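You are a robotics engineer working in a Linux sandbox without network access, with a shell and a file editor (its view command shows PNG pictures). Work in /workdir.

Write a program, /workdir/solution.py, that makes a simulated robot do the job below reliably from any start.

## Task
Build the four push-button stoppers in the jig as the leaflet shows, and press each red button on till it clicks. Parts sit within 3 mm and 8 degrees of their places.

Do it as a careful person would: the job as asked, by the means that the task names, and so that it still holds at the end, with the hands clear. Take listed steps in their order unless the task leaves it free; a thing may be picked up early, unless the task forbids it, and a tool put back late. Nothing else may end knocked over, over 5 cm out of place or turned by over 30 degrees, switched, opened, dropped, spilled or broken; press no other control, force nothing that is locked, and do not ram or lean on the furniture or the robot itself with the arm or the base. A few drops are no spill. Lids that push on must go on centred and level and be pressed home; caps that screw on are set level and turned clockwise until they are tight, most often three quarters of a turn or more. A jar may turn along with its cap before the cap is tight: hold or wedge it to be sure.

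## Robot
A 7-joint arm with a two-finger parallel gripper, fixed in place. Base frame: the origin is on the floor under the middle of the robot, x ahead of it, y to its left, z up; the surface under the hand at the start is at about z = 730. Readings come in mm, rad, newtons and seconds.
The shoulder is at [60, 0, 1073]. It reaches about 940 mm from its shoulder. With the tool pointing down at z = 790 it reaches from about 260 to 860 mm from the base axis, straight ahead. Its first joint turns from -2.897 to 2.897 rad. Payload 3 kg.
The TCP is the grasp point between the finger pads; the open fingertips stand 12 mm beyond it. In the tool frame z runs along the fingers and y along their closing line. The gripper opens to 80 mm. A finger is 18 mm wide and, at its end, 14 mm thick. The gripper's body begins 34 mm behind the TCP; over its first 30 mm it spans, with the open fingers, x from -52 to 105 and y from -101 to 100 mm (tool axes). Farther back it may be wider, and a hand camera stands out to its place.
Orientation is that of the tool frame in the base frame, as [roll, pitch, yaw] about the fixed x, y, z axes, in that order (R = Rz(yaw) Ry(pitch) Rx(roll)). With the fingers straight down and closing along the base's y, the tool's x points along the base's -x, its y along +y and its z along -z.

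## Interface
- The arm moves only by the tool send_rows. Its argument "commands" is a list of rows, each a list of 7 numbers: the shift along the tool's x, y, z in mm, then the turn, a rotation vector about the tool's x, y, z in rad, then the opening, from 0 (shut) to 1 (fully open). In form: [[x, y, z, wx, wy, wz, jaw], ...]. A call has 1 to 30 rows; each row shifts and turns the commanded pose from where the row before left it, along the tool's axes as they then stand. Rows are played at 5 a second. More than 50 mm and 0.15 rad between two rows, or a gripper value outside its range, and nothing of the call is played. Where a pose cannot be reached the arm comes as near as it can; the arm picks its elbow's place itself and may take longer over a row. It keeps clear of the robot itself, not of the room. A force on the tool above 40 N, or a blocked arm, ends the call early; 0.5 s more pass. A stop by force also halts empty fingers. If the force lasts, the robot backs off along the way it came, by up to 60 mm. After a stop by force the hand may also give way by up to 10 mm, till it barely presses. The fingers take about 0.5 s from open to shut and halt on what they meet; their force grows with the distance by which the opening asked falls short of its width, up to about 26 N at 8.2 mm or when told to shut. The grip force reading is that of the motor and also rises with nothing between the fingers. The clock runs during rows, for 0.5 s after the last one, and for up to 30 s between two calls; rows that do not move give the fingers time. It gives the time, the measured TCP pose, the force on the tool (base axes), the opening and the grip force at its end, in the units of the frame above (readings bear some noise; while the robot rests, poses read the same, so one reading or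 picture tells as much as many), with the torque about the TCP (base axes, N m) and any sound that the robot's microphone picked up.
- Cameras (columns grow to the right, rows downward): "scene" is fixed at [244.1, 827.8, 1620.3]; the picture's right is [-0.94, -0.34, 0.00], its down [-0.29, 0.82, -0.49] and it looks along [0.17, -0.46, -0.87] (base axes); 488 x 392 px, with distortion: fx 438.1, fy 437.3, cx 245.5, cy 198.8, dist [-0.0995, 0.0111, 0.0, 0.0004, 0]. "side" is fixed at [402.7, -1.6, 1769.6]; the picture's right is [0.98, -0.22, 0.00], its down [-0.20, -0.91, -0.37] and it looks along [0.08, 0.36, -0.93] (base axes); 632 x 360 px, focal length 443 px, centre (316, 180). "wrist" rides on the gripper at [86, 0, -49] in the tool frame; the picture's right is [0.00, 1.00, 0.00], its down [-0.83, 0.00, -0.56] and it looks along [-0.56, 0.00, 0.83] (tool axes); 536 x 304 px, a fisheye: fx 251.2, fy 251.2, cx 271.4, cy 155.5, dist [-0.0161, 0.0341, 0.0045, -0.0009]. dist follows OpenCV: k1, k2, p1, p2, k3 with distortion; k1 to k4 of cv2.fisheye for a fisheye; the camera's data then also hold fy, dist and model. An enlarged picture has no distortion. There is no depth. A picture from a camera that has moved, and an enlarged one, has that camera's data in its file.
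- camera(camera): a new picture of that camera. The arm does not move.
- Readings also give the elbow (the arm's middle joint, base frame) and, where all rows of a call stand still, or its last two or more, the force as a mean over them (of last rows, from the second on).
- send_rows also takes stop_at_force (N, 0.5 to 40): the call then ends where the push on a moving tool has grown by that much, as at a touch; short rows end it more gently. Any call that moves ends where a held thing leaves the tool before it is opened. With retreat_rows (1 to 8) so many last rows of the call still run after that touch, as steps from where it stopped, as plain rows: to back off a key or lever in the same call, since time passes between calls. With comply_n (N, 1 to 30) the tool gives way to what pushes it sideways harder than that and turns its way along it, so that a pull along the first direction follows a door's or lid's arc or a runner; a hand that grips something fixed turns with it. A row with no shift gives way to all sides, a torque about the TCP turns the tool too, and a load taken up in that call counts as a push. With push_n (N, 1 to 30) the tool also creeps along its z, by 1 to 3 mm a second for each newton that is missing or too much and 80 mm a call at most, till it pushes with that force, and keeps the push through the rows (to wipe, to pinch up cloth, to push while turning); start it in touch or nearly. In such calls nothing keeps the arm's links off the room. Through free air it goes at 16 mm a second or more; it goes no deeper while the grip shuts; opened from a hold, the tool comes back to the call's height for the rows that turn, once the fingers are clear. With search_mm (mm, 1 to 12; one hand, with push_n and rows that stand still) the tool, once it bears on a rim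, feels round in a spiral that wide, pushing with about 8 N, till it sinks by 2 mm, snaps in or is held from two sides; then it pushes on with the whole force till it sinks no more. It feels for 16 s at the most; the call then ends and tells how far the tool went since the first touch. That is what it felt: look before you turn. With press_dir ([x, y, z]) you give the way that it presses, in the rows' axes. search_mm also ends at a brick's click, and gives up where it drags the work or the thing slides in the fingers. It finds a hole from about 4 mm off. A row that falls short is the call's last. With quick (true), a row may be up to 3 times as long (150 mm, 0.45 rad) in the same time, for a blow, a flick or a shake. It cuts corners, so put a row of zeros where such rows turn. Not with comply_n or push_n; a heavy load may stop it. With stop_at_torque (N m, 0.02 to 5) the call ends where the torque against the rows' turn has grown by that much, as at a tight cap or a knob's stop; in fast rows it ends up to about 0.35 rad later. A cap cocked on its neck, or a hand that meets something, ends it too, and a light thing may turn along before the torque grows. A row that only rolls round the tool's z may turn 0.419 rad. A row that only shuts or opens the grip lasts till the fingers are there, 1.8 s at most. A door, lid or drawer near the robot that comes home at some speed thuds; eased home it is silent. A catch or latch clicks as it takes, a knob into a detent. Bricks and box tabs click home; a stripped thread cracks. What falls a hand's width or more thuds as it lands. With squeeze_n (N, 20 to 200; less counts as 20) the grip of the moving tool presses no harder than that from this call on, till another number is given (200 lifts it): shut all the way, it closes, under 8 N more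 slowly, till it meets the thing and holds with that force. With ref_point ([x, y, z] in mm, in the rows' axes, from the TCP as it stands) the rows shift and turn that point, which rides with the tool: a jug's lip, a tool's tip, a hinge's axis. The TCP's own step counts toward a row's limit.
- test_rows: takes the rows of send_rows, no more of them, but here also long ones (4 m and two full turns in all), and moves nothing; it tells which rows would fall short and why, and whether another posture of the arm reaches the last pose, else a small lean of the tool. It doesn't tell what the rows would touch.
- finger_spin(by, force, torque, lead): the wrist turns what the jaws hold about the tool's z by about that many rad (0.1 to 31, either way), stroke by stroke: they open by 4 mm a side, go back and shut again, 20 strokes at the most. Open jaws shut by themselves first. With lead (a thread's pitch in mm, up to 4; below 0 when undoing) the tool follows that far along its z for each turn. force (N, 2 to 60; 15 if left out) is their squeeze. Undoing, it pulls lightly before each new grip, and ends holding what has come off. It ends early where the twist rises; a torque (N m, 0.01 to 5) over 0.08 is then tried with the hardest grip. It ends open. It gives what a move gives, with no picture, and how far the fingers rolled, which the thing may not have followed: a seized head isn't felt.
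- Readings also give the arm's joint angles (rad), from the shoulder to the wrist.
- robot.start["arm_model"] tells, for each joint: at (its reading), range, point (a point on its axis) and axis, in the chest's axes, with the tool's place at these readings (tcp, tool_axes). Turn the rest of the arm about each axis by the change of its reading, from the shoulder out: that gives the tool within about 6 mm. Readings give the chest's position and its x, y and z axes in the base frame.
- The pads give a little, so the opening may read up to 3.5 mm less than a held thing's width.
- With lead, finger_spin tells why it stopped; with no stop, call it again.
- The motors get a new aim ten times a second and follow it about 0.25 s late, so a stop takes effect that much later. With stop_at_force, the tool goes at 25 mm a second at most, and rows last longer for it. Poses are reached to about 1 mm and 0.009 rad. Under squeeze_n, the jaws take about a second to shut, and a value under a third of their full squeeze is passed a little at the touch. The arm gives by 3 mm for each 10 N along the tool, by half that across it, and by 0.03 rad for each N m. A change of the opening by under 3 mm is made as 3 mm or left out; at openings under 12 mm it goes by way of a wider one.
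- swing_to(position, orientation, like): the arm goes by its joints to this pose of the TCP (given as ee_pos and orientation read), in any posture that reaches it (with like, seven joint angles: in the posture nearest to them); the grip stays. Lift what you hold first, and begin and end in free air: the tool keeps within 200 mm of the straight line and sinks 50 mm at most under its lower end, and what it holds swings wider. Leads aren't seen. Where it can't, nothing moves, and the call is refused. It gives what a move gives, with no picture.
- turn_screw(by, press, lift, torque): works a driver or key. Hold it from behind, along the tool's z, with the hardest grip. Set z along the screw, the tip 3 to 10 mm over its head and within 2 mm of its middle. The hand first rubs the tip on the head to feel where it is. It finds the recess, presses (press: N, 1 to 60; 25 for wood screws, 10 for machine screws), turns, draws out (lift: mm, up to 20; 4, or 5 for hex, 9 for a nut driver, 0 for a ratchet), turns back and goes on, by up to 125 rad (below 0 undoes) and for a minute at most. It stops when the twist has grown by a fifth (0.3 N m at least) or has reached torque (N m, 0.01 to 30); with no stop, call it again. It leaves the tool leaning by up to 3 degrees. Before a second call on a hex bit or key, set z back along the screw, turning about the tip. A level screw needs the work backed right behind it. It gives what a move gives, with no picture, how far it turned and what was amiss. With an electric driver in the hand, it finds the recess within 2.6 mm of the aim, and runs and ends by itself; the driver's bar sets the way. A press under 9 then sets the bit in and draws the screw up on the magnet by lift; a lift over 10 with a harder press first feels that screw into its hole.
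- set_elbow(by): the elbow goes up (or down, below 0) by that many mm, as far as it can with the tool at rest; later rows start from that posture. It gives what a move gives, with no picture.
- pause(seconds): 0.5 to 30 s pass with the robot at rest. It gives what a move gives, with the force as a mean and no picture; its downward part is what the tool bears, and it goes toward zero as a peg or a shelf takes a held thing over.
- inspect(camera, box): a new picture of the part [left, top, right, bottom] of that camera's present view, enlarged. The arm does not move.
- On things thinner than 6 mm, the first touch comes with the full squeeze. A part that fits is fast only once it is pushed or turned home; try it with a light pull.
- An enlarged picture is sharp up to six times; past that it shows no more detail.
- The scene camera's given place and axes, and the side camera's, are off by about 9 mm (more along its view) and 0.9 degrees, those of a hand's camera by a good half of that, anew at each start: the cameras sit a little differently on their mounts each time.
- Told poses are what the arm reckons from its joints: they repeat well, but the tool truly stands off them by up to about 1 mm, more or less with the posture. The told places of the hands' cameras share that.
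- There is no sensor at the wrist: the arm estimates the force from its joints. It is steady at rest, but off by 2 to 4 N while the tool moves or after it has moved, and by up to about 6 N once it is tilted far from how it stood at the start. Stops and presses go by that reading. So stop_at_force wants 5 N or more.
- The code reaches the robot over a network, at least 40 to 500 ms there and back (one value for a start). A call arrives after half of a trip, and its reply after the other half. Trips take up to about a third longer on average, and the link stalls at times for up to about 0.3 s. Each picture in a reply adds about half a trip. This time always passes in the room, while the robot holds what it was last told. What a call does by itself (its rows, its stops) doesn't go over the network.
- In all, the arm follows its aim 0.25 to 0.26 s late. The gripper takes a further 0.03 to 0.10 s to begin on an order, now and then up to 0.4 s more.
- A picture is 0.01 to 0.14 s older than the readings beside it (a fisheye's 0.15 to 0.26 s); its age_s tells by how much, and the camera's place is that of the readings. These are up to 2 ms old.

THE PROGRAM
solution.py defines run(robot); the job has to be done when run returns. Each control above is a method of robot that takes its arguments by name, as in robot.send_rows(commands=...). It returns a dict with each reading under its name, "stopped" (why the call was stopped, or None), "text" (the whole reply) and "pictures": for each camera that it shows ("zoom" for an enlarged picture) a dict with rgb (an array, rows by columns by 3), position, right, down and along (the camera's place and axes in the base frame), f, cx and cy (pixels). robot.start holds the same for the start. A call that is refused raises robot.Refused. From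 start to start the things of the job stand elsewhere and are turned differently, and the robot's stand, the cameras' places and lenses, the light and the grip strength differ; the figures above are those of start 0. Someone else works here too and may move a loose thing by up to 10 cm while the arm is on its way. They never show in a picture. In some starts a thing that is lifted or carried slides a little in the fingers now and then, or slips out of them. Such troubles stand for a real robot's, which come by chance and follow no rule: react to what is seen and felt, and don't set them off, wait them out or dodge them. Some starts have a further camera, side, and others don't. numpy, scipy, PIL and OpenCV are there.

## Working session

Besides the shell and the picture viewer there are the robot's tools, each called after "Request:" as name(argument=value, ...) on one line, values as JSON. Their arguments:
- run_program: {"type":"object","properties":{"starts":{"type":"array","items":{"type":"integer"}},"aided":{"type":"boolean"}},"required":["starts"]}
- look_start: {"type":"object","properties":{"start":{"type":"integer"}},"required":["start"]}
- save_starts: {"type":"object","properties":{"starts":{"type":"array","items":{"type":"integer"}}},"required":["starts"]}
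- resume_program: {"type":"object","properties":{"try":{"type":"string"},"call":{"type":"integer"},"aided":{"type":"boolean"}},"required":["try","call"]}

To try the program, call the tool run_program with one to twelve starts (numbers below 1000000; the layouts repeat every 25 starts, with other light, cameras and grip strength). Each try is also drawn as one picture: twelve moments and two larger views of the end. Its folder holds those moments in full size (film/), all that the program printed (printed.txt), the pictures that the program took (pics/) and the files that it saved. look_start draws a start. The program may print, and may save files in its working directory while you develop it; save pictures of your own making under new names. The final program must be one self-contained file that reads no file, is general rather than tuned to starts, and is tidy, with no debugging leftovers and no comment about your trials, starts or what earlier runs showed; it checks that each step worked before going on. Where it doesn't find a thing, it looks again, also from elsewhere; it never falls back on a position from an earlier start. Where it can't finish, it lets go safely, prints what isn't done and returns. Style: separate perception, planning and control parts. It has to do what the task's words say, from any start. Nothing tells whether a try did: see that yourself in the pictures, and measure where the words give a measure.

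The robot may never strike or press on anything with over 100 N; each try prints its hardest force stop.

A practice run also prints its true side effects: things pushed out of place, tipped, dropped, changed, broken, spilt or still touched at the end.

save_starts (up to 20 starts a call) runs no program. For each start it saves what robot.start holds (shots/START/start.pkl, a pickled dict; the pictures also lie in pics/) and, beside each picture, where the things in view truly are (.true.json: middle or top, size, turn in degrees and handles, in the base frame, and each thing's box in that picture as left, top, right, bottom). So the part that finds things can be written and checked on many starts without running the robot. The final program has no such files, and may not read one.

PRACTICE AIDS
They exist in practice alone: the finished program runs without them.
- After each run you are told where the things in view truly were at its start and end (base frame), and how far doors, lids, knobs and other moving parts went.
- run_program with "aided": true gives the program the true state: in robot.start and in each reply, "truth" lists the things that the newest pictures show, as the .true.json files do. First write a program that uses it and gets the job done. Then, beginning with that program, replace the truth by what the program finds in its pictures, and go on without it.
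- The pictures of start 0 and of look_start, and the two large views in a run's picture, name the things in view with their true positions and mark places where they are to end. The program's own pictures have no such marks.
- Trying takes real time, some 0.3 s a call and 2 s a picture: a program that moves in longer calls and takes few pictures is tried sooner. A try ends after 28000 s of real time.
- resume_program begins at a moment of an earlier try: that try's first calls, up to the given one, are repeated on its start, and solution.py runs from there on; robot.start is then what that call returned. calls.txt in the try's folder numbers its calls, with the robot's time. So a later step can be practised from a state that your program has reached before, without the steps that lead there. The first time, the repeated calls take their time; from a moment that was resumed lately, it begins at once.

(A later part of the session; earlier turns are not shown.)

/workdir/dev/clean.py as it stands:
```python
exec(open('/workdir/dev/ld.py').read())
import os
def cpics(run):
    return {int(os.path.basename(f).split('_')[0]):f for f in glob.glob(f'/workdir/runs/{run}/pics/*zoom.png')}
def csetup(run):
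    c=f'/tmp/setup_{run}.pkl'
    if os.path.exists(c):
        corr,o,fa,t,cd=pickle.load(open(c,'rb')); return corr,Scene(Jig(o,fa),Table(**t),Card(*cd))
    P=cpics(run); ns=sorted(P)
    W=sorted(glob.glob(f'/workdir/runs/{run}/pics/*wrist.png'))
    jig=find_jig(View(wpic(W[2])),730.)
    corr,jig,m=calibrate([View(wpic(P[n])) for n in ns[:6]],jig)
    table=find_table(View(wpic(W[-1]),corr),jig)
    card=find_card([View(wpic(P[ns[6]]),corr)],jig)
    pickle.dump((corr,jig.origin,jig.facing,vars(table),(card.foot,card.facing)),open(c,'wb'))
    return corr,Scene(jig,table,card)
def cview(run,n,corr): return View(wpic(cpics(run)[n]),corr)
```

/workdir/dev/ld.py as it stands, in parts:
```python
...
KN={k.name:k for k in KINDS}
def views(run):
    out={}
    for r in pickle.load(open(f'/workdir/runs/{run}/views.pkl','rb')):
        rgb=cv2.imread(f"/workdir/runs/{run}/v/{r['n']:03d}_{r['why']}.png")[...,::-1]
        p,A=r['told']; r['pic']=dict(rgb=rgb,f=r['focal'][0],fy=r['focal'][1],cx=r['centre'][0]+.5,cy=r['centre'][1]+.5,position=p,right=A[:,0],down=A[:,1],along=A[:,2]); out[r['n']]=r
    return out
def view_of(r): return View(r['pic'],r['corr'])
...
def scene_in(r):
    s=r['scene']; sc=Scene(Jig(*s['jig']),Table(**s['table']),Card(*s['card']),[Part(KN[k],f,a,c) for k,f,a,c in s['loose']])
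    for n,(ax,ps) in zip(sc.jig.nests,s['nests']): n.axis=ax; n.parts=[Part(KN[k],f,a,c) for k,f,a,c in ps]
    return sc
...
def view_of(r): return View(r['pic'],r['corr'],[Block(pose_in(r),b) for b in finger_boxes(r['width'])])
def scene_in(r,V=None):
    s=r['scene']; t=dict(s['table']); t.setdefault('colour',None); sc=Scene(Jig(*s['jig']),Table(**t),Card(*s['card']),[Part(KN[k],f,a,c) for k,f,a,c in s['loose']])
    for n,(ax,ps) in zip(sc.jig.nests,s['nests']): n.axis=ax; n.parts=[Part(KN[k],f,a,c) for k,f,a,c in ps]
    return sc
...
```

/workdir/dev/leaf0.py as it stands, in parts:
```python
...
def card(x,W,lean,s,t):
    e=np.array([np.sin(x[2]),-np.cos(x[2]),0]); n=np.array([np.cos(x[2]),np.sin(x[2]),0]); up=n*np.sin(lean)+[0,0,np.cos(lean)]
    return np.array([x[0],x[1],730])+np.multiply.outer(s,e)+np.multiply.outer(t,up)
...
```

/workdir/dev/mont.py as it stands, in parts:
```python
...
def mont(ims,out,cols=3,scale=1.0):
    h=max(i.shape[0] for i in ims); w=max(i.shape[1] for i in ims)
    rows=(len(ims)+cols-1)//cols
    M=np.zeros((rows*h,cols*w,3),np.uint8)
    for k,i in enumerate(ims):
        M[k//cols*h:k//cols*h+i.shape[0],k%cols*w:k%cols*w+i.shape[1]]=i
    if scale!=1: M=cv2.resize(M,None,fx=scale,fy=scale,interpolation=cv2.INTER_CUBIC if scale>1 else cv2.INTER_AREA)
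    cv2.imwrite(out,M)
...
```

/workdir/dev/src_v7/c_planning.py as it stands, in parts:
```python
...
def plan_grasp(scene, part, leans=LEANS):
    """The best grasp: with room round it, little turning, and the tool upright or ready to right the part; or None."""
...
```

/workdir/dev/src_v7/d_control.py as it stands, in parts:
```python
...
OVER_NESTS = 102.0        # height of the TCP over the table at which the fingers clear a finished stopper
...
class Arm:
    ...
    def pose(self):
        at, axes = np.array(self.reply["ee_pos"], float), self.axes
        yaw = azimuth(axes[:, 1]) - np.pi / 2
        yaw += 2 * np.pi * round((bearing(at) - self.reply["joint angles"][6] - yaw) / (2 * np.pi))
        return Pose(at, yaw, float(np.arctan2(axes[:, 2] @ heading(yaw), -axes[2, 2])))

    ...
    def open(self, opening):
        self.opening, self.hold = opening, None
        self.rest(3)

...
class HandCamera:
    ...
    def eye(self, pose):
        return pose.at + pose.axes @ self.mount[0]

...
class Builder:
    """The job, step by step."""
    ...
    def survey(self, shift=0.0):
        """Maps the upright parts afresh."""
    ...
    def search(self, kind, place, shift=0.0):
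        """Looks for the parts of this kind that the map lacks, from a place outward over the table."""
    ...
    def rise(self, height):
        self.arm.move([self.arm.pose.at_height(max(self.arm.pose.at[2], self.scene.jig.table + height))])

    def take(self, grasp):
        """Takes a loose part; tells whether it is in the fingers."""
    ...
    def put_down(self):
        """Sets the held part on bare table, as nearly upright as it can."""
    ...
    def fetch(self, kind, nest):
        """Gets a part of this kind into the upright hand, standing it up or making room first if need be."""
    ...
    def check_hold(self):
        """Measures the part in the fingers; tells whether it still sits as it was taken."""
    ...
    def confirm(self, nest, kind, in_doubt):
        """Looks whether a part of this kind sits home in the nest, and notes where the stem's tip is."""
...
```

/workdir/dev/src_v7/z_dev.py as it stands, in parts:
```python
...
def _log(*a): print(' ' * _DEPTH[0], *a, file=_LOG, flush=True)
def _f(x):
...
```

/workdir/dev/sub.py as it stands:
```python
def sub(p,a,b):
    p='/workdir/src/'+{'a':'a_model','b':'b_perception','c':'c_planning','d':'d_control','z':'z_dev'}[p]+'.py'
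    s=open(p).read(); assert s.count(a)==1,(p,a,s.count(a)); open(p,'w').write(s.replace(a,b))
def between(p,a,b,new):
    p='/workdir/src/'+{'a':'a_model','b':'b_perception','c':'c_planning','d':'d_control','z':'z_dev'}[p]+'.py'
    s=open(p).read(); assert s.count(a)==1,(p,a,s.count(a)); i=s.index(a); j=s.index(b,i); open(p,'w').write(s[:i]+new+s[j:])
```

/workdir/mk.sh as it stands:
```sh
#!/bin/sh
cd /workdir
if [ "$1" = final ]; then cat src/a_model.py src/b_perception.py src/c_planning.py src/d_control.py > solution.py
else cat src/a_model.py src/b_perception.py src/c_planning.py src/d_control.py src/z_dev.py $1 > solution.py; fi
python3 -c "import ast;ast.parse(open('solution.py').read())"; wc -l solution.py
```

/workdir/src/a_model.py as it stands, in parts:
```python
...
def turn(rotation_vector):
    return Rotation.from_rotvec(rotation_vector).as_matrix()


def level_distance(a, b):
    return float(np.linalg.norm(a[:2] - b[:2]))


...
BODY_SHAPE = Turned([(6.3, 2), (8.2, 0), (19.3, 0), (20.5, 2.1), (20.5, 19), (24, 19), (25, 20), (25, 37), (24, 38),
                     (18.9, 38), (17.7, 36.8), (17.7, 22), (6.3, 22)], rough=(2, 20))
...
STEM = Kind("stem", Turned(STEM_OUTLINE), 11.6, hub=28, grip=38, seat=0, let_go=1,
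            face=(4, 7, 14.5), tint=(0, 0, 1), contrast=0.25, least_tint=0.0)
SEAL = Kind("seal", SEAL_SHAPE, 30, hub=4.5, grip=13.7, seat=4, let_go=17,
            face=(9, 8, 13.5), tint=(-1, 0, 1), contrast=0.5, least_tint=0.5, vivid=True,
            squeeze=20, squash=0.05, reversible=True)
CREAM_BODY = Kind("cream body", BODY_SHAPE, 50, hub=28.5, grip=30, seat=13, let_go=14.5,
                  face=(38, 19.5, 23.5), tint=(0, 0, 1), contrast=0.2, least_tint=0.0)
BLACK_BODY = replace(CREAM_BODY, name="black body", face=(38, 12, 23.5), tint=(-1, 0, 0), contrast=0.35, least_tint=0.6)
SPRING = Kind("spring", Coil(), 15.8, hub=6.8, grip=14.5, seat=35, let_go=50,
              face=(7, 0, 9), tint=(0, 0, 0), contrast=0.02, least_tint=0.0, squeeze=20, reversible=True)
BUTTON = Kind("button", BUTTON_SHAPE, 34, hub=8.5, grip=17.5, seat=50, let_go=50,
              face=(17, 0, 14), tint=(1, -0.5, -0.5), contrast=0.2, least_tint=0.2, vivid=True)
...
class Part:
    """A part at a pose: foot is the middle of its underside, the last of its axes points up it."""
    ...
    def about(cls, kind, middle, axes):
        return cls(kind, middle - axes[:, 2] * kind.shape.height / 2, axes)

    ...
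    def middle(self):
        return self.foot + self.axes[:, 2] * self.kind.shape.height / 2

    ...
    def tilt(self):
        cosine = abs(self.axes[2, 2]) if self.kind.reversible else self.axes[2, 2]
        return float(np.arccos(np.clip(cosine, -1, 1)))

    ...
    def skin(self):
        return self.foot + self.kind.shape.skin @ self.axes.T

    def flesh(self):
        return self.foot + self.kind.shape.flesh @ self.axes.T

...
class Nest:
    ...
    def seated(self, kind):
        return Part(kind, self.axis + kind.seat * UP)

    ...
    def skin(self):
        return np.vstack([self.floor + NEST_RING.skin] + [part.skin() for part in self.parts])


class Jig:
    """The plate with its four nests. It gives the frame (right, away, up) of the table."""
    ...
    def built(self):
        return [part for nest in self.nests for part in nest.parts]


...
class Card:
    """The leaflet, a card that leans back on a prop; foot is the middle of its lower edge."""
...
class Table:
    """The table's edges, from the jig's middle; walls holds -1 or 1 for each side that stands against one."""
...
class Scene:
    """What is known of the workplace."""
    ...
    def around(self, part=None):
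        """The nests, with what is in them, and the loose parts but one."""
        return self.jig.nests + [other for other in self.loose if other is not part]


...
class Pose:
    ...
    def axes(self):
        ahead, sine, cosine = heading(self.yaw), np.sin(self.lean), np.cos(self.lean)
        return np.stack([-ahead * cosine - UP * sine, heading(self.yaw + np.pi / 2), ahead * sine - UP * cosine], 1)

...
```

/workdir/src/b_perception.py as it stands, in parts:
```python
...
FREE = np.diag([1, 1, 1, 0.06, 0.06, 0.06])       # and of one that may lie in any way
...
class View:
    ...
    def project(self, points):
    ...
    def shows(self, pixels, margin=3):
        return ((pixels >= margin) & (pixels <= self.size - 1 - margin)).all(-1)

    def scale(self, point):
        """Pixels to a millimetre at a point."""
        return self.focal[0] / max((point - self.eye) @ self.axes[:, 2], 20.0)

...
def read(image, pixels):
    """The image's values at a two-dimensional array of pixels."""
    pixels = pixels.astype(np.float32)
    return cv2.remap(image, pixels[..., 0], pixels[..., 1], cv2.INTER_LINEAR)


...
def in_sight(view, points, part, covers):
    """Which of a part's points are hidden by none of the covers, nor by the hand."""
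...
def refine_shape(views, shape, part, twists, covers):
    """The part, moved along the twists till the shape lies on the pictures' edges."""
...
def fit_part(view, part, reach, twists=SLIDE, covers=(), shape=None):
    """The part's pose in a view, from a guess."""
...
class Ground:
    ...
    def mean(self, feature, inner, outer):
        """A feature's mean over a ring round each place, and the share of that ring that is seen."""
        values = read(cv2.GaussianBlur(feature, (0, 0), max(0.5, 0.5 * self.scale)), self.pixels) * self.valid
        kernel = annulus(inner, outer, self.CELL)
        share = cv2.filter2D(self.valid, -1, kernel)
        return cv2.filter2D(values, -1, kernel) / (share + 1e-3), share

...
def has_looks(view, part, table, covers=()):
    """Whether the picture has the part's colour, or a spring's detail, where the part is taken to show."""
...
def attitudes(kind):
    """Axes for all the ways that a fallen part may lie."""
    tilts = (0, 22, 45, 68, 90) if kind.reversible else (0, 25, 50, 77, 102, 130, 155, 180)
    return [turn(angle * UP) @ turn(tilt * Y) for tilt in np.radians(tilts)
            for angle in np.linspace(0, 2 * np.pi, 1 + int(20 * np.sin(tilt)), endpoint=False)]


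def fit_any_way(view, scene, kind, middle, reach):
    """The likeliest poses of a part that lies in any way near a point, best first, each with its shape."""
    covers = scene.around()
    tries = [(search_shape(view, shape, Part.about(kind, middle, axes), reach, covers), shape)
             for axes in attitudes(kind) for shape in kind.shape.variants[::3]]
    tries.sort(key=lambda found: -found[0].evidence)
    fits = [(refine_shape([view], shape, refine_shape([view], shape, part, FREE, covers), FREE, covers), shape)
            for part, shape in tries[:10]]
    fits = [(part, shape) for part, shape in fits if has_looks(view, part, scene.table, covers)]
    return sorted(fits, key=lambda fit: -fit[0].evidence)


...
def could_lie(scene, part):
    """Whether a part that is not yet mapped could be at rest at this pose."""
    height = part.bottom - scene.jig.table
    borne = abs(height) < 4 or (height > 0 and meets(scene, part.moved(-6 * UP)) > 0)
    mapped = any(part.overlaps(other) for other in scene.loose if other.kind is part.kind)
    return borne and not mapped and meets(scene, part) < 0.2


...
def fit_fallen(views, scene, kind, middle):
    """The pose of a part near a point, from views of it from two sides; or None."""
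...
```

```bash
cd /workdir; cat > /tmp/e.py <<'E'
exec(open('/workdir/dev/sub.py').read())
sub('b','''    tries.sort(key=lambda found: -found[0].evidence)
    fits = [(refine_shape([view], shape, refine_shape([view], shape, part, FREE, covers), FREE, covers), shape)
            for part, shape in tries[:10]]
''','''    tries.sort(key=lambda found: -found[0].evidence)
    tries[9:] = sorted(tries[9:], key=lambda found: -found[0].score)[:3]          # a pose may show few edges
    fits = [(refine_shape([view], shape, refine_shape([view], shape, part, FREE, covers), FREE, covers), shape)
            for part, shape in tries]
''')
E
python3 /tmp/e.py
cat > dev/mkresume.py <<'E'
"""mkresume RUN PICNO counts(A,B,C,D) KIND -> dev/exp_resume.py, prints the call before that picture"""
exec(open('/workdir/dev/clean.py').read())
R,n,counts,kind=sys.argv[1],int(sys.argv[2]),eval(sys.argv[3]),sys.argv[4]
corr,sc=csetup(R); k=sorted(cpics(R)).index(n)
print([l for l in open(f'/workdir/runs/{R}/calls.txt') if 'inspect' in l][k])
t=sc.table
open('/workdir/dev/exp_resume.py','w').write(f'''
def _prepare(self):
    self.camera.correction = np.array({corr.tolist()})
    jig = Jig({sc.jig.origin.tolist()}, {float(sc.jig.facing)})
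    self.scene = Scene(jig, Table({float(t.left)}, {float(t.right)}, {float(t.near)}, {t.far}, {t.walls}, np.array({t.colour.tolist()})), Card(np.array({sc.card.foot.tolist()}), {float(sc.card.facing)}))
    self.steps = [[STEM] * 4, [SEAL] * 4, [CREAM_BODY, BLACK_BODY, BLACK_BODY, CREAM_BODY], [SPRING] * 4, [BUTTON] * 4]
    for i, (nest, c) in enumerate(zip(jig.nests, {counts})):
        nest.parts = [nest.seated(step[i]) for step in self.steps[:c]]
    self.survey(); _log('MAP', _f(self.scene.loose))
    for i, nest in enumerate(jig.nests):
        if nest.parts: self.confirm(nest, nest.parts.pop().kind, False)
Builder.prepare = _prepare
''')
E
python3 dev/mkresume.py 032_start18 371 "(3,3,2,2)" BLACK_BODY; ./mk.sh dev/exp_resume.py
```

```text
325 588.6 s inspect

1982 solution.py
```

Request:
resume_program(try="032_start18", call=324, aided=true)

```text
start 18: the program ran to its end; ended at 1601 s after 442 calls; force stops 0; side effects: none; picture: runs/033_start18/film.png
truly, at the start (base frame, mm): valve stem middle [240.0, 469.0, 758.0], turned -62.0 degrees; valve seal middle [344.0, 628.0, 734.0], turned 7.0 degrees; cream stopper body middle [554.0, 442.0, 749.0], turned -149.0 degrees; button spring middle [120.0, 419.0, 737.0], turned 114.0 degrees; valve stem middle [294.0, 599.0, 758.0], turned -39.0 degrees; valve seal middle [167.0, 579.0, 734.0], turned -43.0 degrees; black stopper body middle [715.0, 191.0, 749.0], turned -106.0 degrees; button spring middle [307.0, 480.0, 737.0], turned -122.0 degrees; valve stem middle [212.0, 549.0, 758.0], turned 24.0 degrees; valve seal middle [292.0, 303.0, 734.0], turned -141.0 degrees; black stopper body middle [880.0, 269.0, 749.0], turned -179.0 degrees; button spring middle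 [300.0, 251.0, 737.0], turned 111.0 degrees; valve stem middle [388.0, 216.0, 758.0], turned 160.0 degrees; valve seal middle [359.0, 540.0, 734.0], turned 112.0 degrees; cream stopper body middle [812.0, 215.0, 749.0], turned 74.0 degrees; button spring middle [428.0, 320.0, 737.0], turned -39.0 degrees
truly, at the end (base frame, mm): valve stem middle [402.0, 444.0, 768.0], turned -61.0 degrees; valve seal middle [507.0, 338.0, 749.0], turned 12.0 degrees; cream stopper body middle [402.0, 443.0, 772.0], turned -151.0 degrees; button spring middle [508.0, 338.0, 782.0], turned 113.0 degrees; valve stem middle [507.0, 338.0, 768.0], turned -37.0 degrees; valve seal middle [561.0, 285.0, 749.0], turned -42.0 degrees; black stopper body middle [455.0, 391.0, 772.0], turned -103.0 degrees; button spring middle [402.0, 444.0, 782.0], turned -85.0 degrees; valve stem middle [562.0, 285.0, 768.0], turned 20.0 degrees; valve seal middle [455.0, 391.0, 749.0], turned -143.0 degrees; black stopper body middle [507.0, 337.0, 772.0], turned -65.0 degrees; button spring middle [456.0, 392.0, 782.0], turned 115.0 degrees; valve stem middle [455.0, 392.0, 768.0], turned 156.0 degrees; valve seal middle [402.0, 443.0, 749.0], turned 71.0 degrees; cream stopper body middle [562.0, 284.0, 772.0], turned 79.0 degrees; button spring middle [561.0, 285.0, 782.0], turned -34.0 degrees
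All four stoppers are built and their buttons clicked.
```

```bash
cd /workdir; . dev/show.sh; story 033_start18 "" 9999 200 | head -50; grep "MAP" runs/033_start18/log.txt | cut -c1-900; tail -1 runs/033_start18/log.txt
```

```text
#41 > search [black body, [507.66, 338.07, 740.09], 45]
#49 fallen None 
#57 fallen None 
#65 fallen None 
#75 fallen None 
#81 fallen None 
#89 fallen <black body [731.0, 257.9, 768.1] ax[0.02, -0.02, -1.0] s0.77> T[-0.3, 0.6, -0.1]
#89 take black body [0.02, -0.02, -1.0]  s0.77 (731,257,753) y61 l35> o59 r9.0>]
#137 fallen <black body [689.3, 249.9, 750.3] ax[0.31, -0.93, 0.21] s0.80> T[-0.2, 0.7, -0.3]
#137 take black body [0.31, -0.93, 0.21]  s0.80 (698,223,756) y107 l15> o68 r17.7>]
#166 fallen <black body [699.1, 224.2, 730.1] ax s0.75> T[-0.1, -0.2, -0.1]
#166 take black body   s0.75 (699,224,760) y44 l0> o68 r30.0>]
#186 take cream body   s0.78 (812,215,760) y41 l0> o68 r16.8>]
#204 take spring   s0.79 (306,480,744) y8 l0> o34 r9.2>]
#224 take spring   s0.80 (299,251,744) y41 l0> o34 r30.0>]
#245 take spring   s0.84 (119,418,744) y47 l0> o34 r30.0>]
#266 take spring   s0.94 (423,317,744) y36 l8> o34 r8.5>]
#287 fallen <spring [402.0, 295.7, 730.1] ax s0.90> T[-0.0, 0.3, 0.1]
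#287 take spring   s0.90 (402,295,744) y46 l0> o34 r27.5>]
#308 take button   s0.89 (656,335,747) y64 l0> o52 r19.0>]
#318 t1362.1 n5  [656.4, 334.9, 818.6] F [2.4, 1.1, 0.2] w 0.0 24.5 stopped in row 4: the held thing left the tool
#319 ! take Dropped('the button left the fingers')
#320 > search [button, [656.2, 334.9, 818.5]]
#328 fallen <button [647.2, 325.1, 730.1] ax s0.93> 
#328 take button   s0.93 (647,325,747) y64 l0> o52 r14.9>]
#348 take button   s0.85 (473,168,747) y47 l0> o52 r30.0>]
#368 take button   s0.79 (698,35,747) y-22 l0> o52 r18.2>]
#386 take button   s0.88 (814,345,747) y85 l35> o52 r2.6>]
#420 fallen <button [726.9, 253.7, 730.1] ax s0.93> 
#420 take button   s0.93 (726,253,747) y46 l0> o52 r30.0>]
 MAP [<button [473.0, 168.5, 730.1] ax s0.77>, <button [698.1, 35.4, 730.1] ax s0.78>, <cream body [811.9, 215.3, 730.1] ax s0.76>, <spring [299.1, 251.2, 730.1] ax s0.80>, <spring [427.1, 320.1, 730.1] ax s0.79>, <button [655.7, 334.8, 730.1] ax s0.90>, <button [814.1, 351.4, 730.1] ax s0.87>, <spring [119.6, 418.3, 730.1] ax s0.81>, <spring [306.7, 480.2, 730.1] ax s0.79>]
 real 1484 cpu 363
```

```bash
cd /workdir; cat > /tmp/t3.py <<'E'
exec(open('/workdir/dev/clean.py').read())
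def ratio(v,p):
    f=fit_part(v,p,6)
    return f.score,fit_part(v,Part.about(f.kind,f.middle,turn(np.pi*X)),4).evidence/f.evidence,f.evidence
out={}
for run in sorted(os.path.basename(os.path.dirname(p)) for p in glob.glob('/workdir/runs/0[23]*/views.pkl')):
    if run[:3] not in ('021','022','027','029','030'): continue
    V=views(run); ns=sorted(V)
    first=next(V[n] for n in ns if V[n]['why']=='sight' or (V[n]['scene'] and V[n]['scene']['loose']))
    sc=scene_in(first); prev=None
    for n in ns:
        r=V[n]
        if not r['scene'] or r['why'] not in('look_over',): continue
        s=scene_in(r) if n>=first['n'] else sc
        v=view_of(r)
        for p in s.loose:
            if p.kind.shape is BODY_SHAPE and not p.astray and v.shows(v.project(p.skin())).all() and in_sight(v,p.skin(),p,s.around(p)).mean()>0.7:
                sc_,q,e=ratio(v,p)
                if sc_>0.5: out.setdefault(p.kind.name,[]).append((round(q,2),run,n,round(sc_,2),round(v.scale(p.foot),1)))
for k,l in out.items():
    l.sort(reverse=True); print(k,len(l),[(float(a),b,c,float(d),float(e)) for a,b,c,d,e in l[:6]],np.percentile([x[0] for x in l],[50,90,99]))
R='032_start18'; corr,sc=csetup(R); true=Part(BLACK_BODY,np.array([731.3,257.7,sc.jig.table]))
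L=[]
for n in sorted(cpics(R)):
    if 370<n<760:
        v=cview(R,n,corr)
        if v.shows(v.project(true.skin())).all() and (true.foot-v.eye)@v.axes[:,2]>30: L.append((n,*[float(round(x,2)) for x in ratio(v,true)[:2]]))
print(L)
E
time python3 /tmp/t3.py
```

```text
cream body 179 [(1.04, '022_start25', 277, 0.55, 1.7), (0.46, '021_start11', 147, 0.8, 1.9), (0.39, '021_start5', 38, 0.84, 0.9), (0.38, '029_start56', 38, 0.82, 0.9), (0.38, '021_start3', 35, 0.83, 0.9), (0.37, '030_start53', 47, 0.68, 1.0)] [0.15   0.32   0.4054]
black body 147 [(0.51, '022_start29', 244, 0.8, 2.3), (0.47, '029_start76', 292, 0.72, 2.2), (0.44, '030_start79', 257, 0.75, 2.4), (0.39, '030_start30', 37, 0.75, 1.2), (0.38, '027_start51', 42, 0.77, 1.2), (0.38, '027_start51', 41, 0.74, 1.4)] [0.23   0.344  0.4562]
[(371, 0.55, 2.07), (375, 0.48, 3.31), (378, 0.44, 5.39), (380, 0.59, 1.54), (384, 0.47, 3.71), (387, 0.4, 55.0), (392, 0.54, 2.19), (395, 0.46, 3.7), (398, 0.42, 10.35), (403, 0.54, 2.14), (406, 0.49, 3.14), (410, 0.42, 13.22), (421, 0.53, 2.34), (425, 0.49, 3.38), (428, 0.48, 3.09), (488, 0.58, 1.75), (489, 0.58, 1.81), (492, 0.56, 1.93), (494, 0.37, -5.2), (496, 0.51, 2.67), (499, 0.47, 3.69), (502, 0.4, 1031.0), (505, 0.54, 2.26), (508, 0.49, 3.05), (511, 0.39, -37.93), (513, 0.54, 2.09), (517, 0.48, 2.98), (520, 0.41, 19.54), (522, 0.5, 2.84), (525, 0.48, 3.07), (528, 0.4, 50.24), (530, 0.51, 2.62), (534, 0.42, 16.34), (537, 0.47, 3.43), (550, 0.71, 1.17), (563, 0.65, 1.57), (600, 0.53, 2.32), (601, 0.56, 1.78), (608, 0.58, 1.72), (609, 0.58, 1.67), (640, 0.62, 1.73), (642, 0.57, 1.72), (646, 0.4, -29.95), (649, 0.42, 10.62), (657, 0.53, 2.33), (660, 0.41, 21.13), (667, 0.45, 4.04), (687, 0.65, 1.1), (691, 0.57, 1.93), (695, 0.4, 68.94), (698, 0.41, 23.4), (704, 0.53, 2.42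), (707, 0.46, 3.49), (714, 0.43, 4.88)]
real	1m12.684s
user	1m10.523s
sys	0m1.761s
```

```bash
cd /workdir; cat > dev/t_study.py <<'E'
"""regression of fit_fallen on recorded study pairs: t_study.py GLOB part nparts [only]"""
exec(open('/workdir/dev/clean.py').read())
import re
cv2.setNumThreads(1)
def cases(run):
    L=open(f'/workdir/runs/{run}/log.txt').read().split('\n'); out=[]; cur=None
    for l in L:
        m=re.match(r'\s*> study \[([a-z ]+), (\[[^]]*\])',l)
        if m: cur=dict(run=run,kind=m[1],pt=eval(m[2]),ns=[])
        elif cur and re.match(r'\s*#\d+ inspect',l): cur['ns'].append(int(l.split()[0][1:]))
        elif cur and l.strip().startswith('fallen'):
            m=re.match(r'\s*fallen <([a-z ]+) (\[[^]]*\]) ax(\[[^]]*\])? s([0-9.]+)',l)
            cur['old']=m and (eval(m[2]),eval(m[3]) if m[3] else [0,0,1],float(m[4])); out.append(cur); cur=None
    return out
if __name__=='__main__':
  runs=sorted(os.path.basename(os.path.dirname(p)) for p in glob.glob(f'/workdir/runs/{sys.argv[1]}/views.pkl'))
  for run in runs[int(sys.argv[2])::int(sys.argv[3])]:
    C=cases(run)
    if not C or not os.path.isdir(f'/workdir/runs/{run}/v'): continue
    V=views(run)
    for c in C:
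        if len(c['ns'])!=2: continue
        if c['old'] and c['old'][1][2]>0.99 and 'body' not in c['kind']: continue
        r=V[c['ns'][0]]; sc=scene_in(r); kind=KN[c['kind']]
        if sc.table.colour is None: continue
        f=fit_fallen([view_of(V[n]) for n in c['ns']],sc,kind,np.array(c['pt']))
        T=[np.array(t['centre']) for n in c['ns'] for t in V[n]['truth'] if t['name'].split()[-1]==kind.name.split()[-1] and (kind.shape is not BODY_SHAPE or kind.name.split()[0] in t['name'])]
        T=[t for t in T if np.linalg.norm(t-c['pt'])<45 and not any(np.linalg.norm(p.middle-t)<8 for p in sc.loose+sc.jig.built() if p.kind is kind)]
        same=(f is None and not c['old']) or (f is not None and c['old'] and (np.linalg.norm(f.foot-c['old'][0])<2.5 or kind.reversible and np.linalg.norm(f.foot+f.axes[:,2]*kind.shape.height-c['old'][0])<2.5))
        err=min(np.linalg.norm(f.middle-t) for t in T) if f and T else None
        print('SAME' if same else 'DIFF',run,c['ns'],kind.name,'new',f and (f.foot.round(1).tolist(),f.axes[:,2].round(2).tolist(),round(float(f.score),2)),'old',c['old'],'truth',len(T)>0,err and round(float(err),1),flush=True)
E
(python3 dev/t_study.py '0[123]*' 0 2 > /tmp/s0.txt 2>&1 & python3 dev/t_study.py '0[123]*' 1 2 > /tmp/s1.txt 2>&1; wait); cat /tmp/s[01].txt | cut -c1-4 | sort | uniq -c; grep -hv ^SAME /tmp/s[01].txt | cut -c1-230
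```

```text
Still running in the background as job /tmp/bash_jobs.1000/664af117cac5 (pid 9585).
```

```bash
cd /workdir; cat > dev/exp14.py <<'E'

# ---- experiment: turn parts upside down (or on the side) on purpose, forget them, and have them found and stood up
_FLIP = [False]; _tilt = Part.tilt.fget
Part.tilt = property(lambda s: np.pi - _tilt(s) if _FLIP[0] and s.kind is _FLIP[0] else _tilt(s))
_ff2 = fit_fallen
def fit_fallen(*a):
    f, _FLIP[0] = _FLIP[0], False
    try: return _ff2(*a)
    finally: _FLIP[0] = f
_RNG = np.random.default_rng(None)
def _flip(self, kind, turns):
    part = min((p for p in self.scene.loose if p.kind is kind), key=lambda p: level_distance(p.foot, self.scene.jig.origin) + _RNG.uniform(0, 200))
    for _ in range(turns):
        _FLIP[0] = kind
        try:
            g = plan_grasp(self.scene, part)
            if not g: return None
            _sight = Builder.sight
            Builder.sight = lambda s, p: p
            try: ok = self.take(g)
            finally: Builder.sight = _sight
            if not ok: return None
            self.put_down()
        finally: _FLIP[0] = False
        part = self.scene.loose[-1]; _log('INJ flipped', _f(part))
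        if part.tilt > 2.9: break
    return part
def _build(self):
    out = []
    for kind, turns in _PLAN:
        try:
            part = _flip(self, kind, turns)
            if part is None: out.append(f'{kind.name}: no flip'); continue
            self.scene.loose.remove(part); tilt = np.degrees(part.tilt)
            _log('INJ forget', _f(part))
            self.search(kind, part.middle + [*_RNG.uniform(-60, 60, 2), 0])
            found = [p for p in self.scene.loose if p.kind is kind and level_distance(p.middle, part.middle) < 10]
            self.fetch(kind, self.scene.jig.nests[0]); ok = self.check_hold(); self.put_down()
            out.append(f'{kind.name} {tilt:.0f}: found {[round(np.degrees(p.tilt)) for p in found]} hold {ok} astray {sum(p.astray for p in self.scene.loose)}')
        except Trouble as t:
            _FLIP[0] = False; out.append(f'{kind.name} {t!r}')
            if isinstance(t, Dropped): place = self.arm.pose.at; self.rise(OVER_NESTS); self.search(t.kind, place)
    return out
Builder.build = _build
_PLAN = [(BLACK_BODY, 3), (BUTTON, 3), (CREAM_BODY, 3), (BLACK_BODY, 1), (BUTTON, 3)]
E
sleep 420; cat /tmp/s[01].txt | cut -c1-4 | sort | uniq -c
```

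```text
     15 DIFF
    183 SAME
```

```bash
cd /workdir; cat /tmp/bash_jobs.1000/664af117cac5/stdout; grep -h "^SAME" /tmp/s[01].txt | grep "new None" | grep "truth True" | cut -c1-200; grep -h "^SAME" /tmp/s[01].txt | awk '$NF!="None" && $NF>2.0' | cut -c1-220
```

```text
     15 DIFF
    197 SAME
DIFF 017_start0 [293, 296] button new ([505.7, 184.7, 747.4], [0.38, -0.93, 0.0], 0.92) old ([512.1, 169.0, 747.5], [-0.38, 0.93, 0.0], 0.89) truth False None
DIFF 017_start0 [315, 318] button new ([513.5, 191.0, 747.4], [0.38, -0.92, 0.0], 0.94) old ([520.0, 175.4, 747.5], [-0.38, 0.92, 0.0], 0.91) truth False None
DIFF 016_start3 [236, 239] spring new None old ([586.0, -118.9, 757.2], [-0.99, 0.16, -0.04], 0.44) truth False None
DIFF 016_start3 [297, 300] spring new None old ([583.4, -125.7, 746.2], [0.64, 0.3, 0.71], 0.68) truth False None
DIFF 016_start3 [361, 364] button new None old ([439.4, -59.7, 747.9], [-1.0, -0.01, 0.0], 0.93) truth False None
DIFF 017_start2 [191, 194] cream body new ([649.3, 110.0, 750.2], [0.96, 0.19, 0.2], 0.91) old ([692.9, 114.7, 747.6], [-0.97, -0.06, 0.22], 0.52) truth True 0.6
DIFF 017_start2 [330, 333] button new ([428.5, 271.6, 746.8], [0.59, -0.81, 0.0], 0.94) old ([438.4, 257.9, 746.8], [-0.58, 0.81, 0.0], 0.92) truth False None
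DIFF 017_start5 [303, 306] button new ([444.1, 281.4, 747.1], [0.86, -0.52, 0.0], 0.88) old ([458.6, 272.6, 747.1], [-0.86, 0.52, 0.0], 0.87) truth False None
DIFF 017_start5 [325, 328] button new ([449.1, 293.0, 746.9], [0.58, -0.81, 0.0], 0.94) old ([458.9, 279.2, 747.0], [-0.58, 0.81, -0.0], 0.91) truth False None
DIFF 019_start3 [225, 228] seal new None old ([592.7, -187.8, 734.3], [-0.02, -0.2, 0.98], 0.71) truth False None
DIFF 019_start8 [66, 69] stem new None old ([449.8, 309.7, 758.3], [0.52, 0.83, -0.21], 0.5) truth False None
DIFF 019_start8 [179, 182] stem new ([440.8, 290.3, 783.7], [0.08, 0.24, -0.97], 0.51) old None truth False None
DIFF 019_start8 [335, 338] spring new ([322.1, 196.3, 730.0], [0.28, 0.27, 0.92], 0.63) old ([327.2, 200.1, 731.4], [-0.23, -0.32, 0.92], 0.65) truth True 2.2
DIFF 020_start11 [272, 275] cream body new None old ([682.3, 471.5, 761.6], [-0.19, 0.95, -0.25], 0.51) truth False None
DIFF 020_start6 [481, 485] spring new None old ([675.8, 321.6, 734.3], [-0.51, -0.86, -0.03], 0.65) truth False None
SAME 019_start0 [71, 74] stem new None old None truth True None
SAME 020_start6 [72, 75] stem new None old None truth True None
SAME 020_start6 [78, 81] stem new None old None truth True None
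SAME 019_start5 [82, 85] stem new ([418.8, 338.8, 747.5], [0.29, -0.93, -0.21], 0.79) old ([418.7, 338.8, 747.5], [0.29, -0.93, -0.21], 0.79) truth True 2.4
SAME 016_start3 [266, 269] spring new ([596.6, -120.0, 777.6], [0.04, 0.01, 1.0], 0.65) old ([598.4, -119.6, 776.9], [-0.29, -0.03, 0.96], 0.62) truth True 2.6
SAME 020_start11 [127, 131] stem new ([502.4, 430.0, 755.2], [0.77, 0.57, -0.28], 0.53) old ([502.4, 430.1, 755.2], [0.77, 0.57, -0.28], 0.54) truth True 2.1
```

```bash
cd /workdir; cat > /tmp/t4.py <<'E'
__name__='x'
exec(open('/workdir/dev/t_study.py').read())
ims=[]
for run,n in (('016_start3',297),('016_start3',361),('019_start3',225),('020_start6',481),('019_start8',179),('019_start0',71),('020_start6',72),('020_start6',78)):
    c=next(c for c in cases(run) if c['ns'] and c['ns'][0]==n); V=views(run); sc=scene_in(V[n]); kind=KN[c['kind']]
    near=[(p.kind.name,p.middle.round().tolist(),round(p.tilt,2)) for p in sc.loose+sc.jig.built() if np.linalg.norm(p.middle-c['pt'])<40]
    T=[(t['name'],t['centre'],t.get('size')) for t in V[n]['truth'] if np.linalg.norm(np.array(t['centre'])-c['pt'])<45]
    print(run,n,kind.name,c['pt'],'mapped',near,'truth',T)
    for k in c['ns']:
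        im=cv2.resize(V[k]['pic']['rgb'][...,::-1].copy(),(320,320),interpolation=cv2.INTER_AREA); cv2.putText(im,f'{run} {k}',(3,12),0,0.4,(0,255,255)); ims.append(im)
mont(ims,'/tmp/m.png',4)
E
python3 /tmp/t4.py
```

```text
016_start3 297 spring [577.39, -121.34, 739.88] mapped [('spring', [579.0, -118.0, 757.0], 1.54), ('stem', [598.0, -120.0, 769.0], 0.0), ('seal', [598.0, -121.0, 749.0], 0.0), ('cream body', [598.0, -120.0, 773.0], 0.0)] truth [('valve seal', [597.0, -121.0, 749.0], [30.0, 30.0, 9.0]), ('cream stopper body', [597.0, -120.0, 772.0], [50.0, 50.0, 38.0]), ('valve stem', [597.0, -121.0, 768.0], [32.0, 32.0, 56.0])]
016_start3 361 button [431.59, -58.97, 747.55] mapped [] truth []
019_start3 225 seal [579.28, -192.87, 743.9] mapped [('stem', [599.0, -196.0, 768.0], 0.0)] truth [('valve stem', [599.0, -196.0, 768.0], [32.0, 32.0, 56.0])]
020_start6 481 spring [666.61, 311.92, 733.96] mapped [('spring', [673.0, 315.0, 736.0], 0.0)] truth [('button spring', [674.0, 315.0, 737.0], [16.0, 16.0, 14.0])]
019_start8 179 stem [445.42, 312.41, 734.51] mapped [] truth []
019_start0 71 stem [389.16, 435.44, 744.46] mapped [] truth [('valve stem', [387.0, 474.0, 752.0], [32.0, 32.0, 56.0])]
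020_start6 72 stem [442.35, 419.8, 757.28] mapped [] truth [('valve stem', [454.0, 416.0, 777.0], [32.0, 32.0, 56.0])]
020_start6 78 stem [452.87, 402.69, 759.4] mapped [] truth [('valve stem', [454.0, 416.0, 777.0], [32.0, 32.0, 56.0])]
```

View /tmp/m.png

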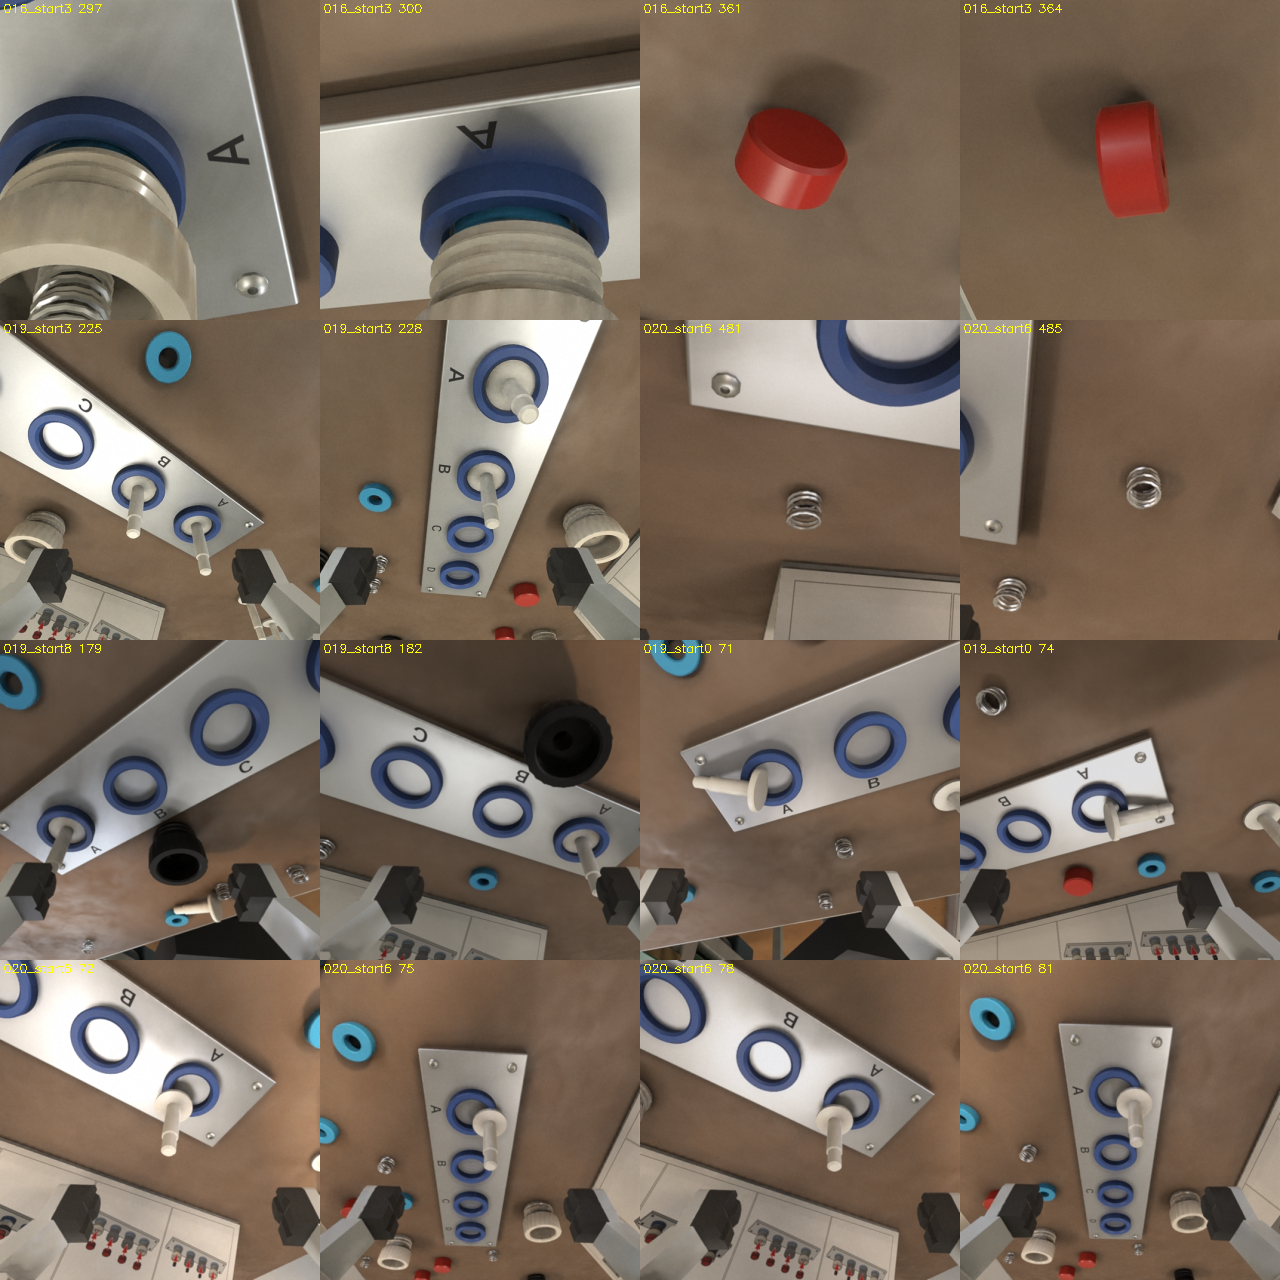

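```bash
cd /workdir; cat > /tmp/t5.py <<'E'
__name__='x'
exec(open('/workdir/dev/t_study.py').read())
for run,n in (('016_start3',361),('020_start6',72),('020_start6',78),('019_start0',71)):
    c=next(c for c in cases(run) if c['ns'] and c['ns'][0]==n); V=views(run); sc=scene_in(V[n]); kind=KN[c['kind']]
    W=[view_of(V[k]) for k in c['ns']]; print(run,n,sc.table.colour,sc.jig.table,c['pt'])
    for v in W:
        print('  ',[(p.middle.round().tolist(),p.axes[:,2].round(1).tolist(),float(round(p.score,2)),round(p.evidence)) for p,_ in fit_any_way(v,sc,kind,np.array(c['pt']),kind.shape.radius+6)[:4]])
    if kind is STEM:
        T=np.array(next(t['centre'] for t in V[n]['truth'] if 'stem' in t['name'] and np.linalg.norm(np.array(t['centre'])-c['pt'])<45))
        if n!=71:
            f=refine_shape(W,STEM.shape,Part.about(STEM,T,np.eye(3)),FREE,sc.around()); print('  truth',f.middle.round(1),f.axes[:,2].round(2),f.score,could_lie(sc,f),[has_looks(v,f,sc.table) for v in W],[refine_shape([v],STEM.shape,f,FREE,sc.around()).score for v in W])
    else:
        f=Part(kind,np.array(c['old'][0]),turn(-np.pi/2*Y)); f=refine_shape(W,kind.shape,f,FREE,[]); print(f.score,f.bottom,could_lie(sc,f),[has_looks(v,f,sc.table) for v in W])
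        for v in W:
            e=read(v.log,v.project(f.flesh())[None])[0]-sc.table.colour; print(np.median(e,0))
E
python3 /tmp/t5.py; . dev/show.sh; story 020_start6 60 130 170
```

```text
016_start3 361 [4.981004  4.8155937 4.621668 ] 730.7348344041043 [431.59, -58.97, 747.55]
   [([433.0, -60.0, 748.0], [-0.4, 0.2, -0.9], 0.53, 41), ([433.0, -59.0, 746.0], [0.4, -0.2, 0.9], 0.55, 35), ([433.0, -60.0, 748.0], [0.4, -0.2, 0.9], 0.53, 32), ([432.0, -60.0, 746.0], [-1.0, -0.0, 0.1], 0.52, 29)]
   [([430.0, -59.0, 749.0], [1.0, 0.0, -0.2], 0.44, 8), ([429.0, -59.0, 750.0], [-1.0, 0.0, 0.2], 0.43, 6), ([429.0, -60.0, 747.0], [1.0, -0.2, -0.2], 0.4, -1), ([432.0, -60.0, 747.0], [-1.0, -0.0, -0.2], 0.36, -10)]
0.9314685314685315 730.9174476632531 True [np.True_, np.True_]
[-0.10630798 -0.90300953 -0.9161979 ]
[ 0.20461226 -0.567199   -0.53886604]
020_start6 72 [4.988368  4.792055  4.6286526] 729.5409631114799 [442.35, 419.8, 757.28]
   [([430.0, 407.0, 760.0], [0.1, 0.8, -0.6], 0.52, 29), ([443.0, 396.0, 760.0], [0.7, 0.3, -0.6], 0.49, 25), ([432.0, 402.0, 759.0], [0.2, 0.6, -0.8], 0.51, 22), ([422.0, 396.0, 758.0], [-0.2, 0.4, -0.9], 0.49, 21)]
   [([431.0, 422.0, 748.0], [0.0, 0.8, 0.6], 0.56, 40), ([432.0, 426.0, 751.0], [0.4, -0.1, -0.9], 0.55, 37), ([432.0, 412.0, 754.0], [0.4, -0.6, -0.7], 0.56, 36), ([429.0, 417.0, 755.0], [0.1, -0.4, -0.9], 0.54, 33)]
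  truth [452.7 417.  776.3] [-0.  0.  1.] 0.8014477766287487 True [np.True_, np.True_] [np.float64(0.7848360655737705), np.float64(0.8273684210526315)]
020_start6 78 [4.988368  4.792055  4.6286526] 729.5409631114799 [452.87, 402.69, 759.4]
   [([440.0, 391.0, 754.0], [0.2, 0.3, -0.9], 0.54, 32), ([438.0, 387.0, 765.0], [0.5, -0.5, 0.7], 0.47, 22), ([434.0, 396.0, 760.0], [0.2, 0.5, -0.8], 0.51, 21), ([430.0, 406.0, 757.0], [0.1, 0.8, -0.6], 0.48, 20)]
   [([472.0, 381.0, 759.0], [0.4, -0.0, -0.9], 0.57, 47), ([474.0, 372.0, 755.0], [0.2, -0.4, -0.9], 0.56, 39), ([471.0, 383.0, 753.0], [0.0, 0.0, -1.0], 0.54, 39), ([438.0, 401.0, 754.0], [0.3, -0.7, -0.7], 0.55, 38)]
  truth [452.6 416.8 776.8] [0. 0. 1.] 0.795142555438226 True [np.True_, np.True_] [np.float64(0.8081632653061225), np.float64(0.8210526315789474)]
019_start0 71 [4.909574  4.716899  4.5369864] 730.0747556459764 [389.16, 435.44, 744.46]
   [([396.0, 441.0, 739.0], [-0.4, -0.2, -0.9], 0.7, 68), ([398.0, 439.0, 739.0], [-0.4, -0.3, -0.9], 0.66, 61), ([392.0, 441.0, 742.0], [-0.6, -0.2, -0.8], 0.71, 59), ([392.0, 440.0, 742.0], [-0.6, -0.3, -0.8], 0.68, 57)]
   [([411.0, 446.0, 748.0], [0.7, 0.4, -0.5], 0.52, 28), ([413.0, 433.0, 742.0], [0.7, 0.0, -0.7], 0.48, 19), ([416.0, 446.0, 737.0], [0.4, -0.0, 0.9], 0.49, 18), ([383.0, 427.0, 741.0], [0.1, -0.3, -0.9], 0.44, 10)]
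#61 < confirm False
#61 > search [stem, [436.1, 408.1, 850.8]]
#69 fallen None 
#75 fallen None 
#81 fallen None 
#89 fallen <stem [452.6, 416.8, 748.5] ax s0.80> T[1.4, -0.8, 0.5]
#89 take stem   s0.80 (452,416,786) y47 l0> o30 r25.9>]
#109 take stem   s0.92 (305,534,767) y40 l0> o30 r20.4>]
#121 INJ drop nest stem at [-36.46, 1.05, 72.46]
#129 < confirm False
#129 > search [stem, [490.6, 355.6, 802.2]]
```

```bash
cd /workdir; cat > /tmp/e.py <<'E'
exec(open('/workdir/dev/sub.py').read())
sub('b','(0, 25, 50, 77, 102, 130, 155, 180)','(0, 25, 50, 77, 90, 102, 130, 155, 180)')
E
python3 /tmp/e.py; python3 /tmp/t5.py | head -3; ./mk.sh dev/exp14.py
```

```text
016_start3 361 [4.981004  4.8155937 4.621668 ] 730.7348344041043 [431.59, -58.97, 747.55]
   [([431.0, -60.0, 748.0], [-1.0, -0.0, -0.0], 0.97, 137), ([431.0, -60.0, 748.0], [-1.0, -0.0, -0.0], 0.96, 134), ([431.0, -60.0, 748.0], [1.0, 0.0, 0.0], 0.84, 129), ([433.0, -60.0, 748.0], [-0.4, 0.2, -0.9], 0.53, 41)]
   [([431.0, -60.0, 748.0], [1.0, 0.0, 0.0], 0.9, 113), ([430.0, -61.0, 746.0], [-1.0, -0.1, -0.0], 0.48, 22), ([430.0, -60.0, 747.0], [-1.0, 0.1, 0.0], 0.5, 19), ([430.0, -59.0, 749.0], [1.0, 0.0, -0.2], 0.44, 8)]
2015 solution.py
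```

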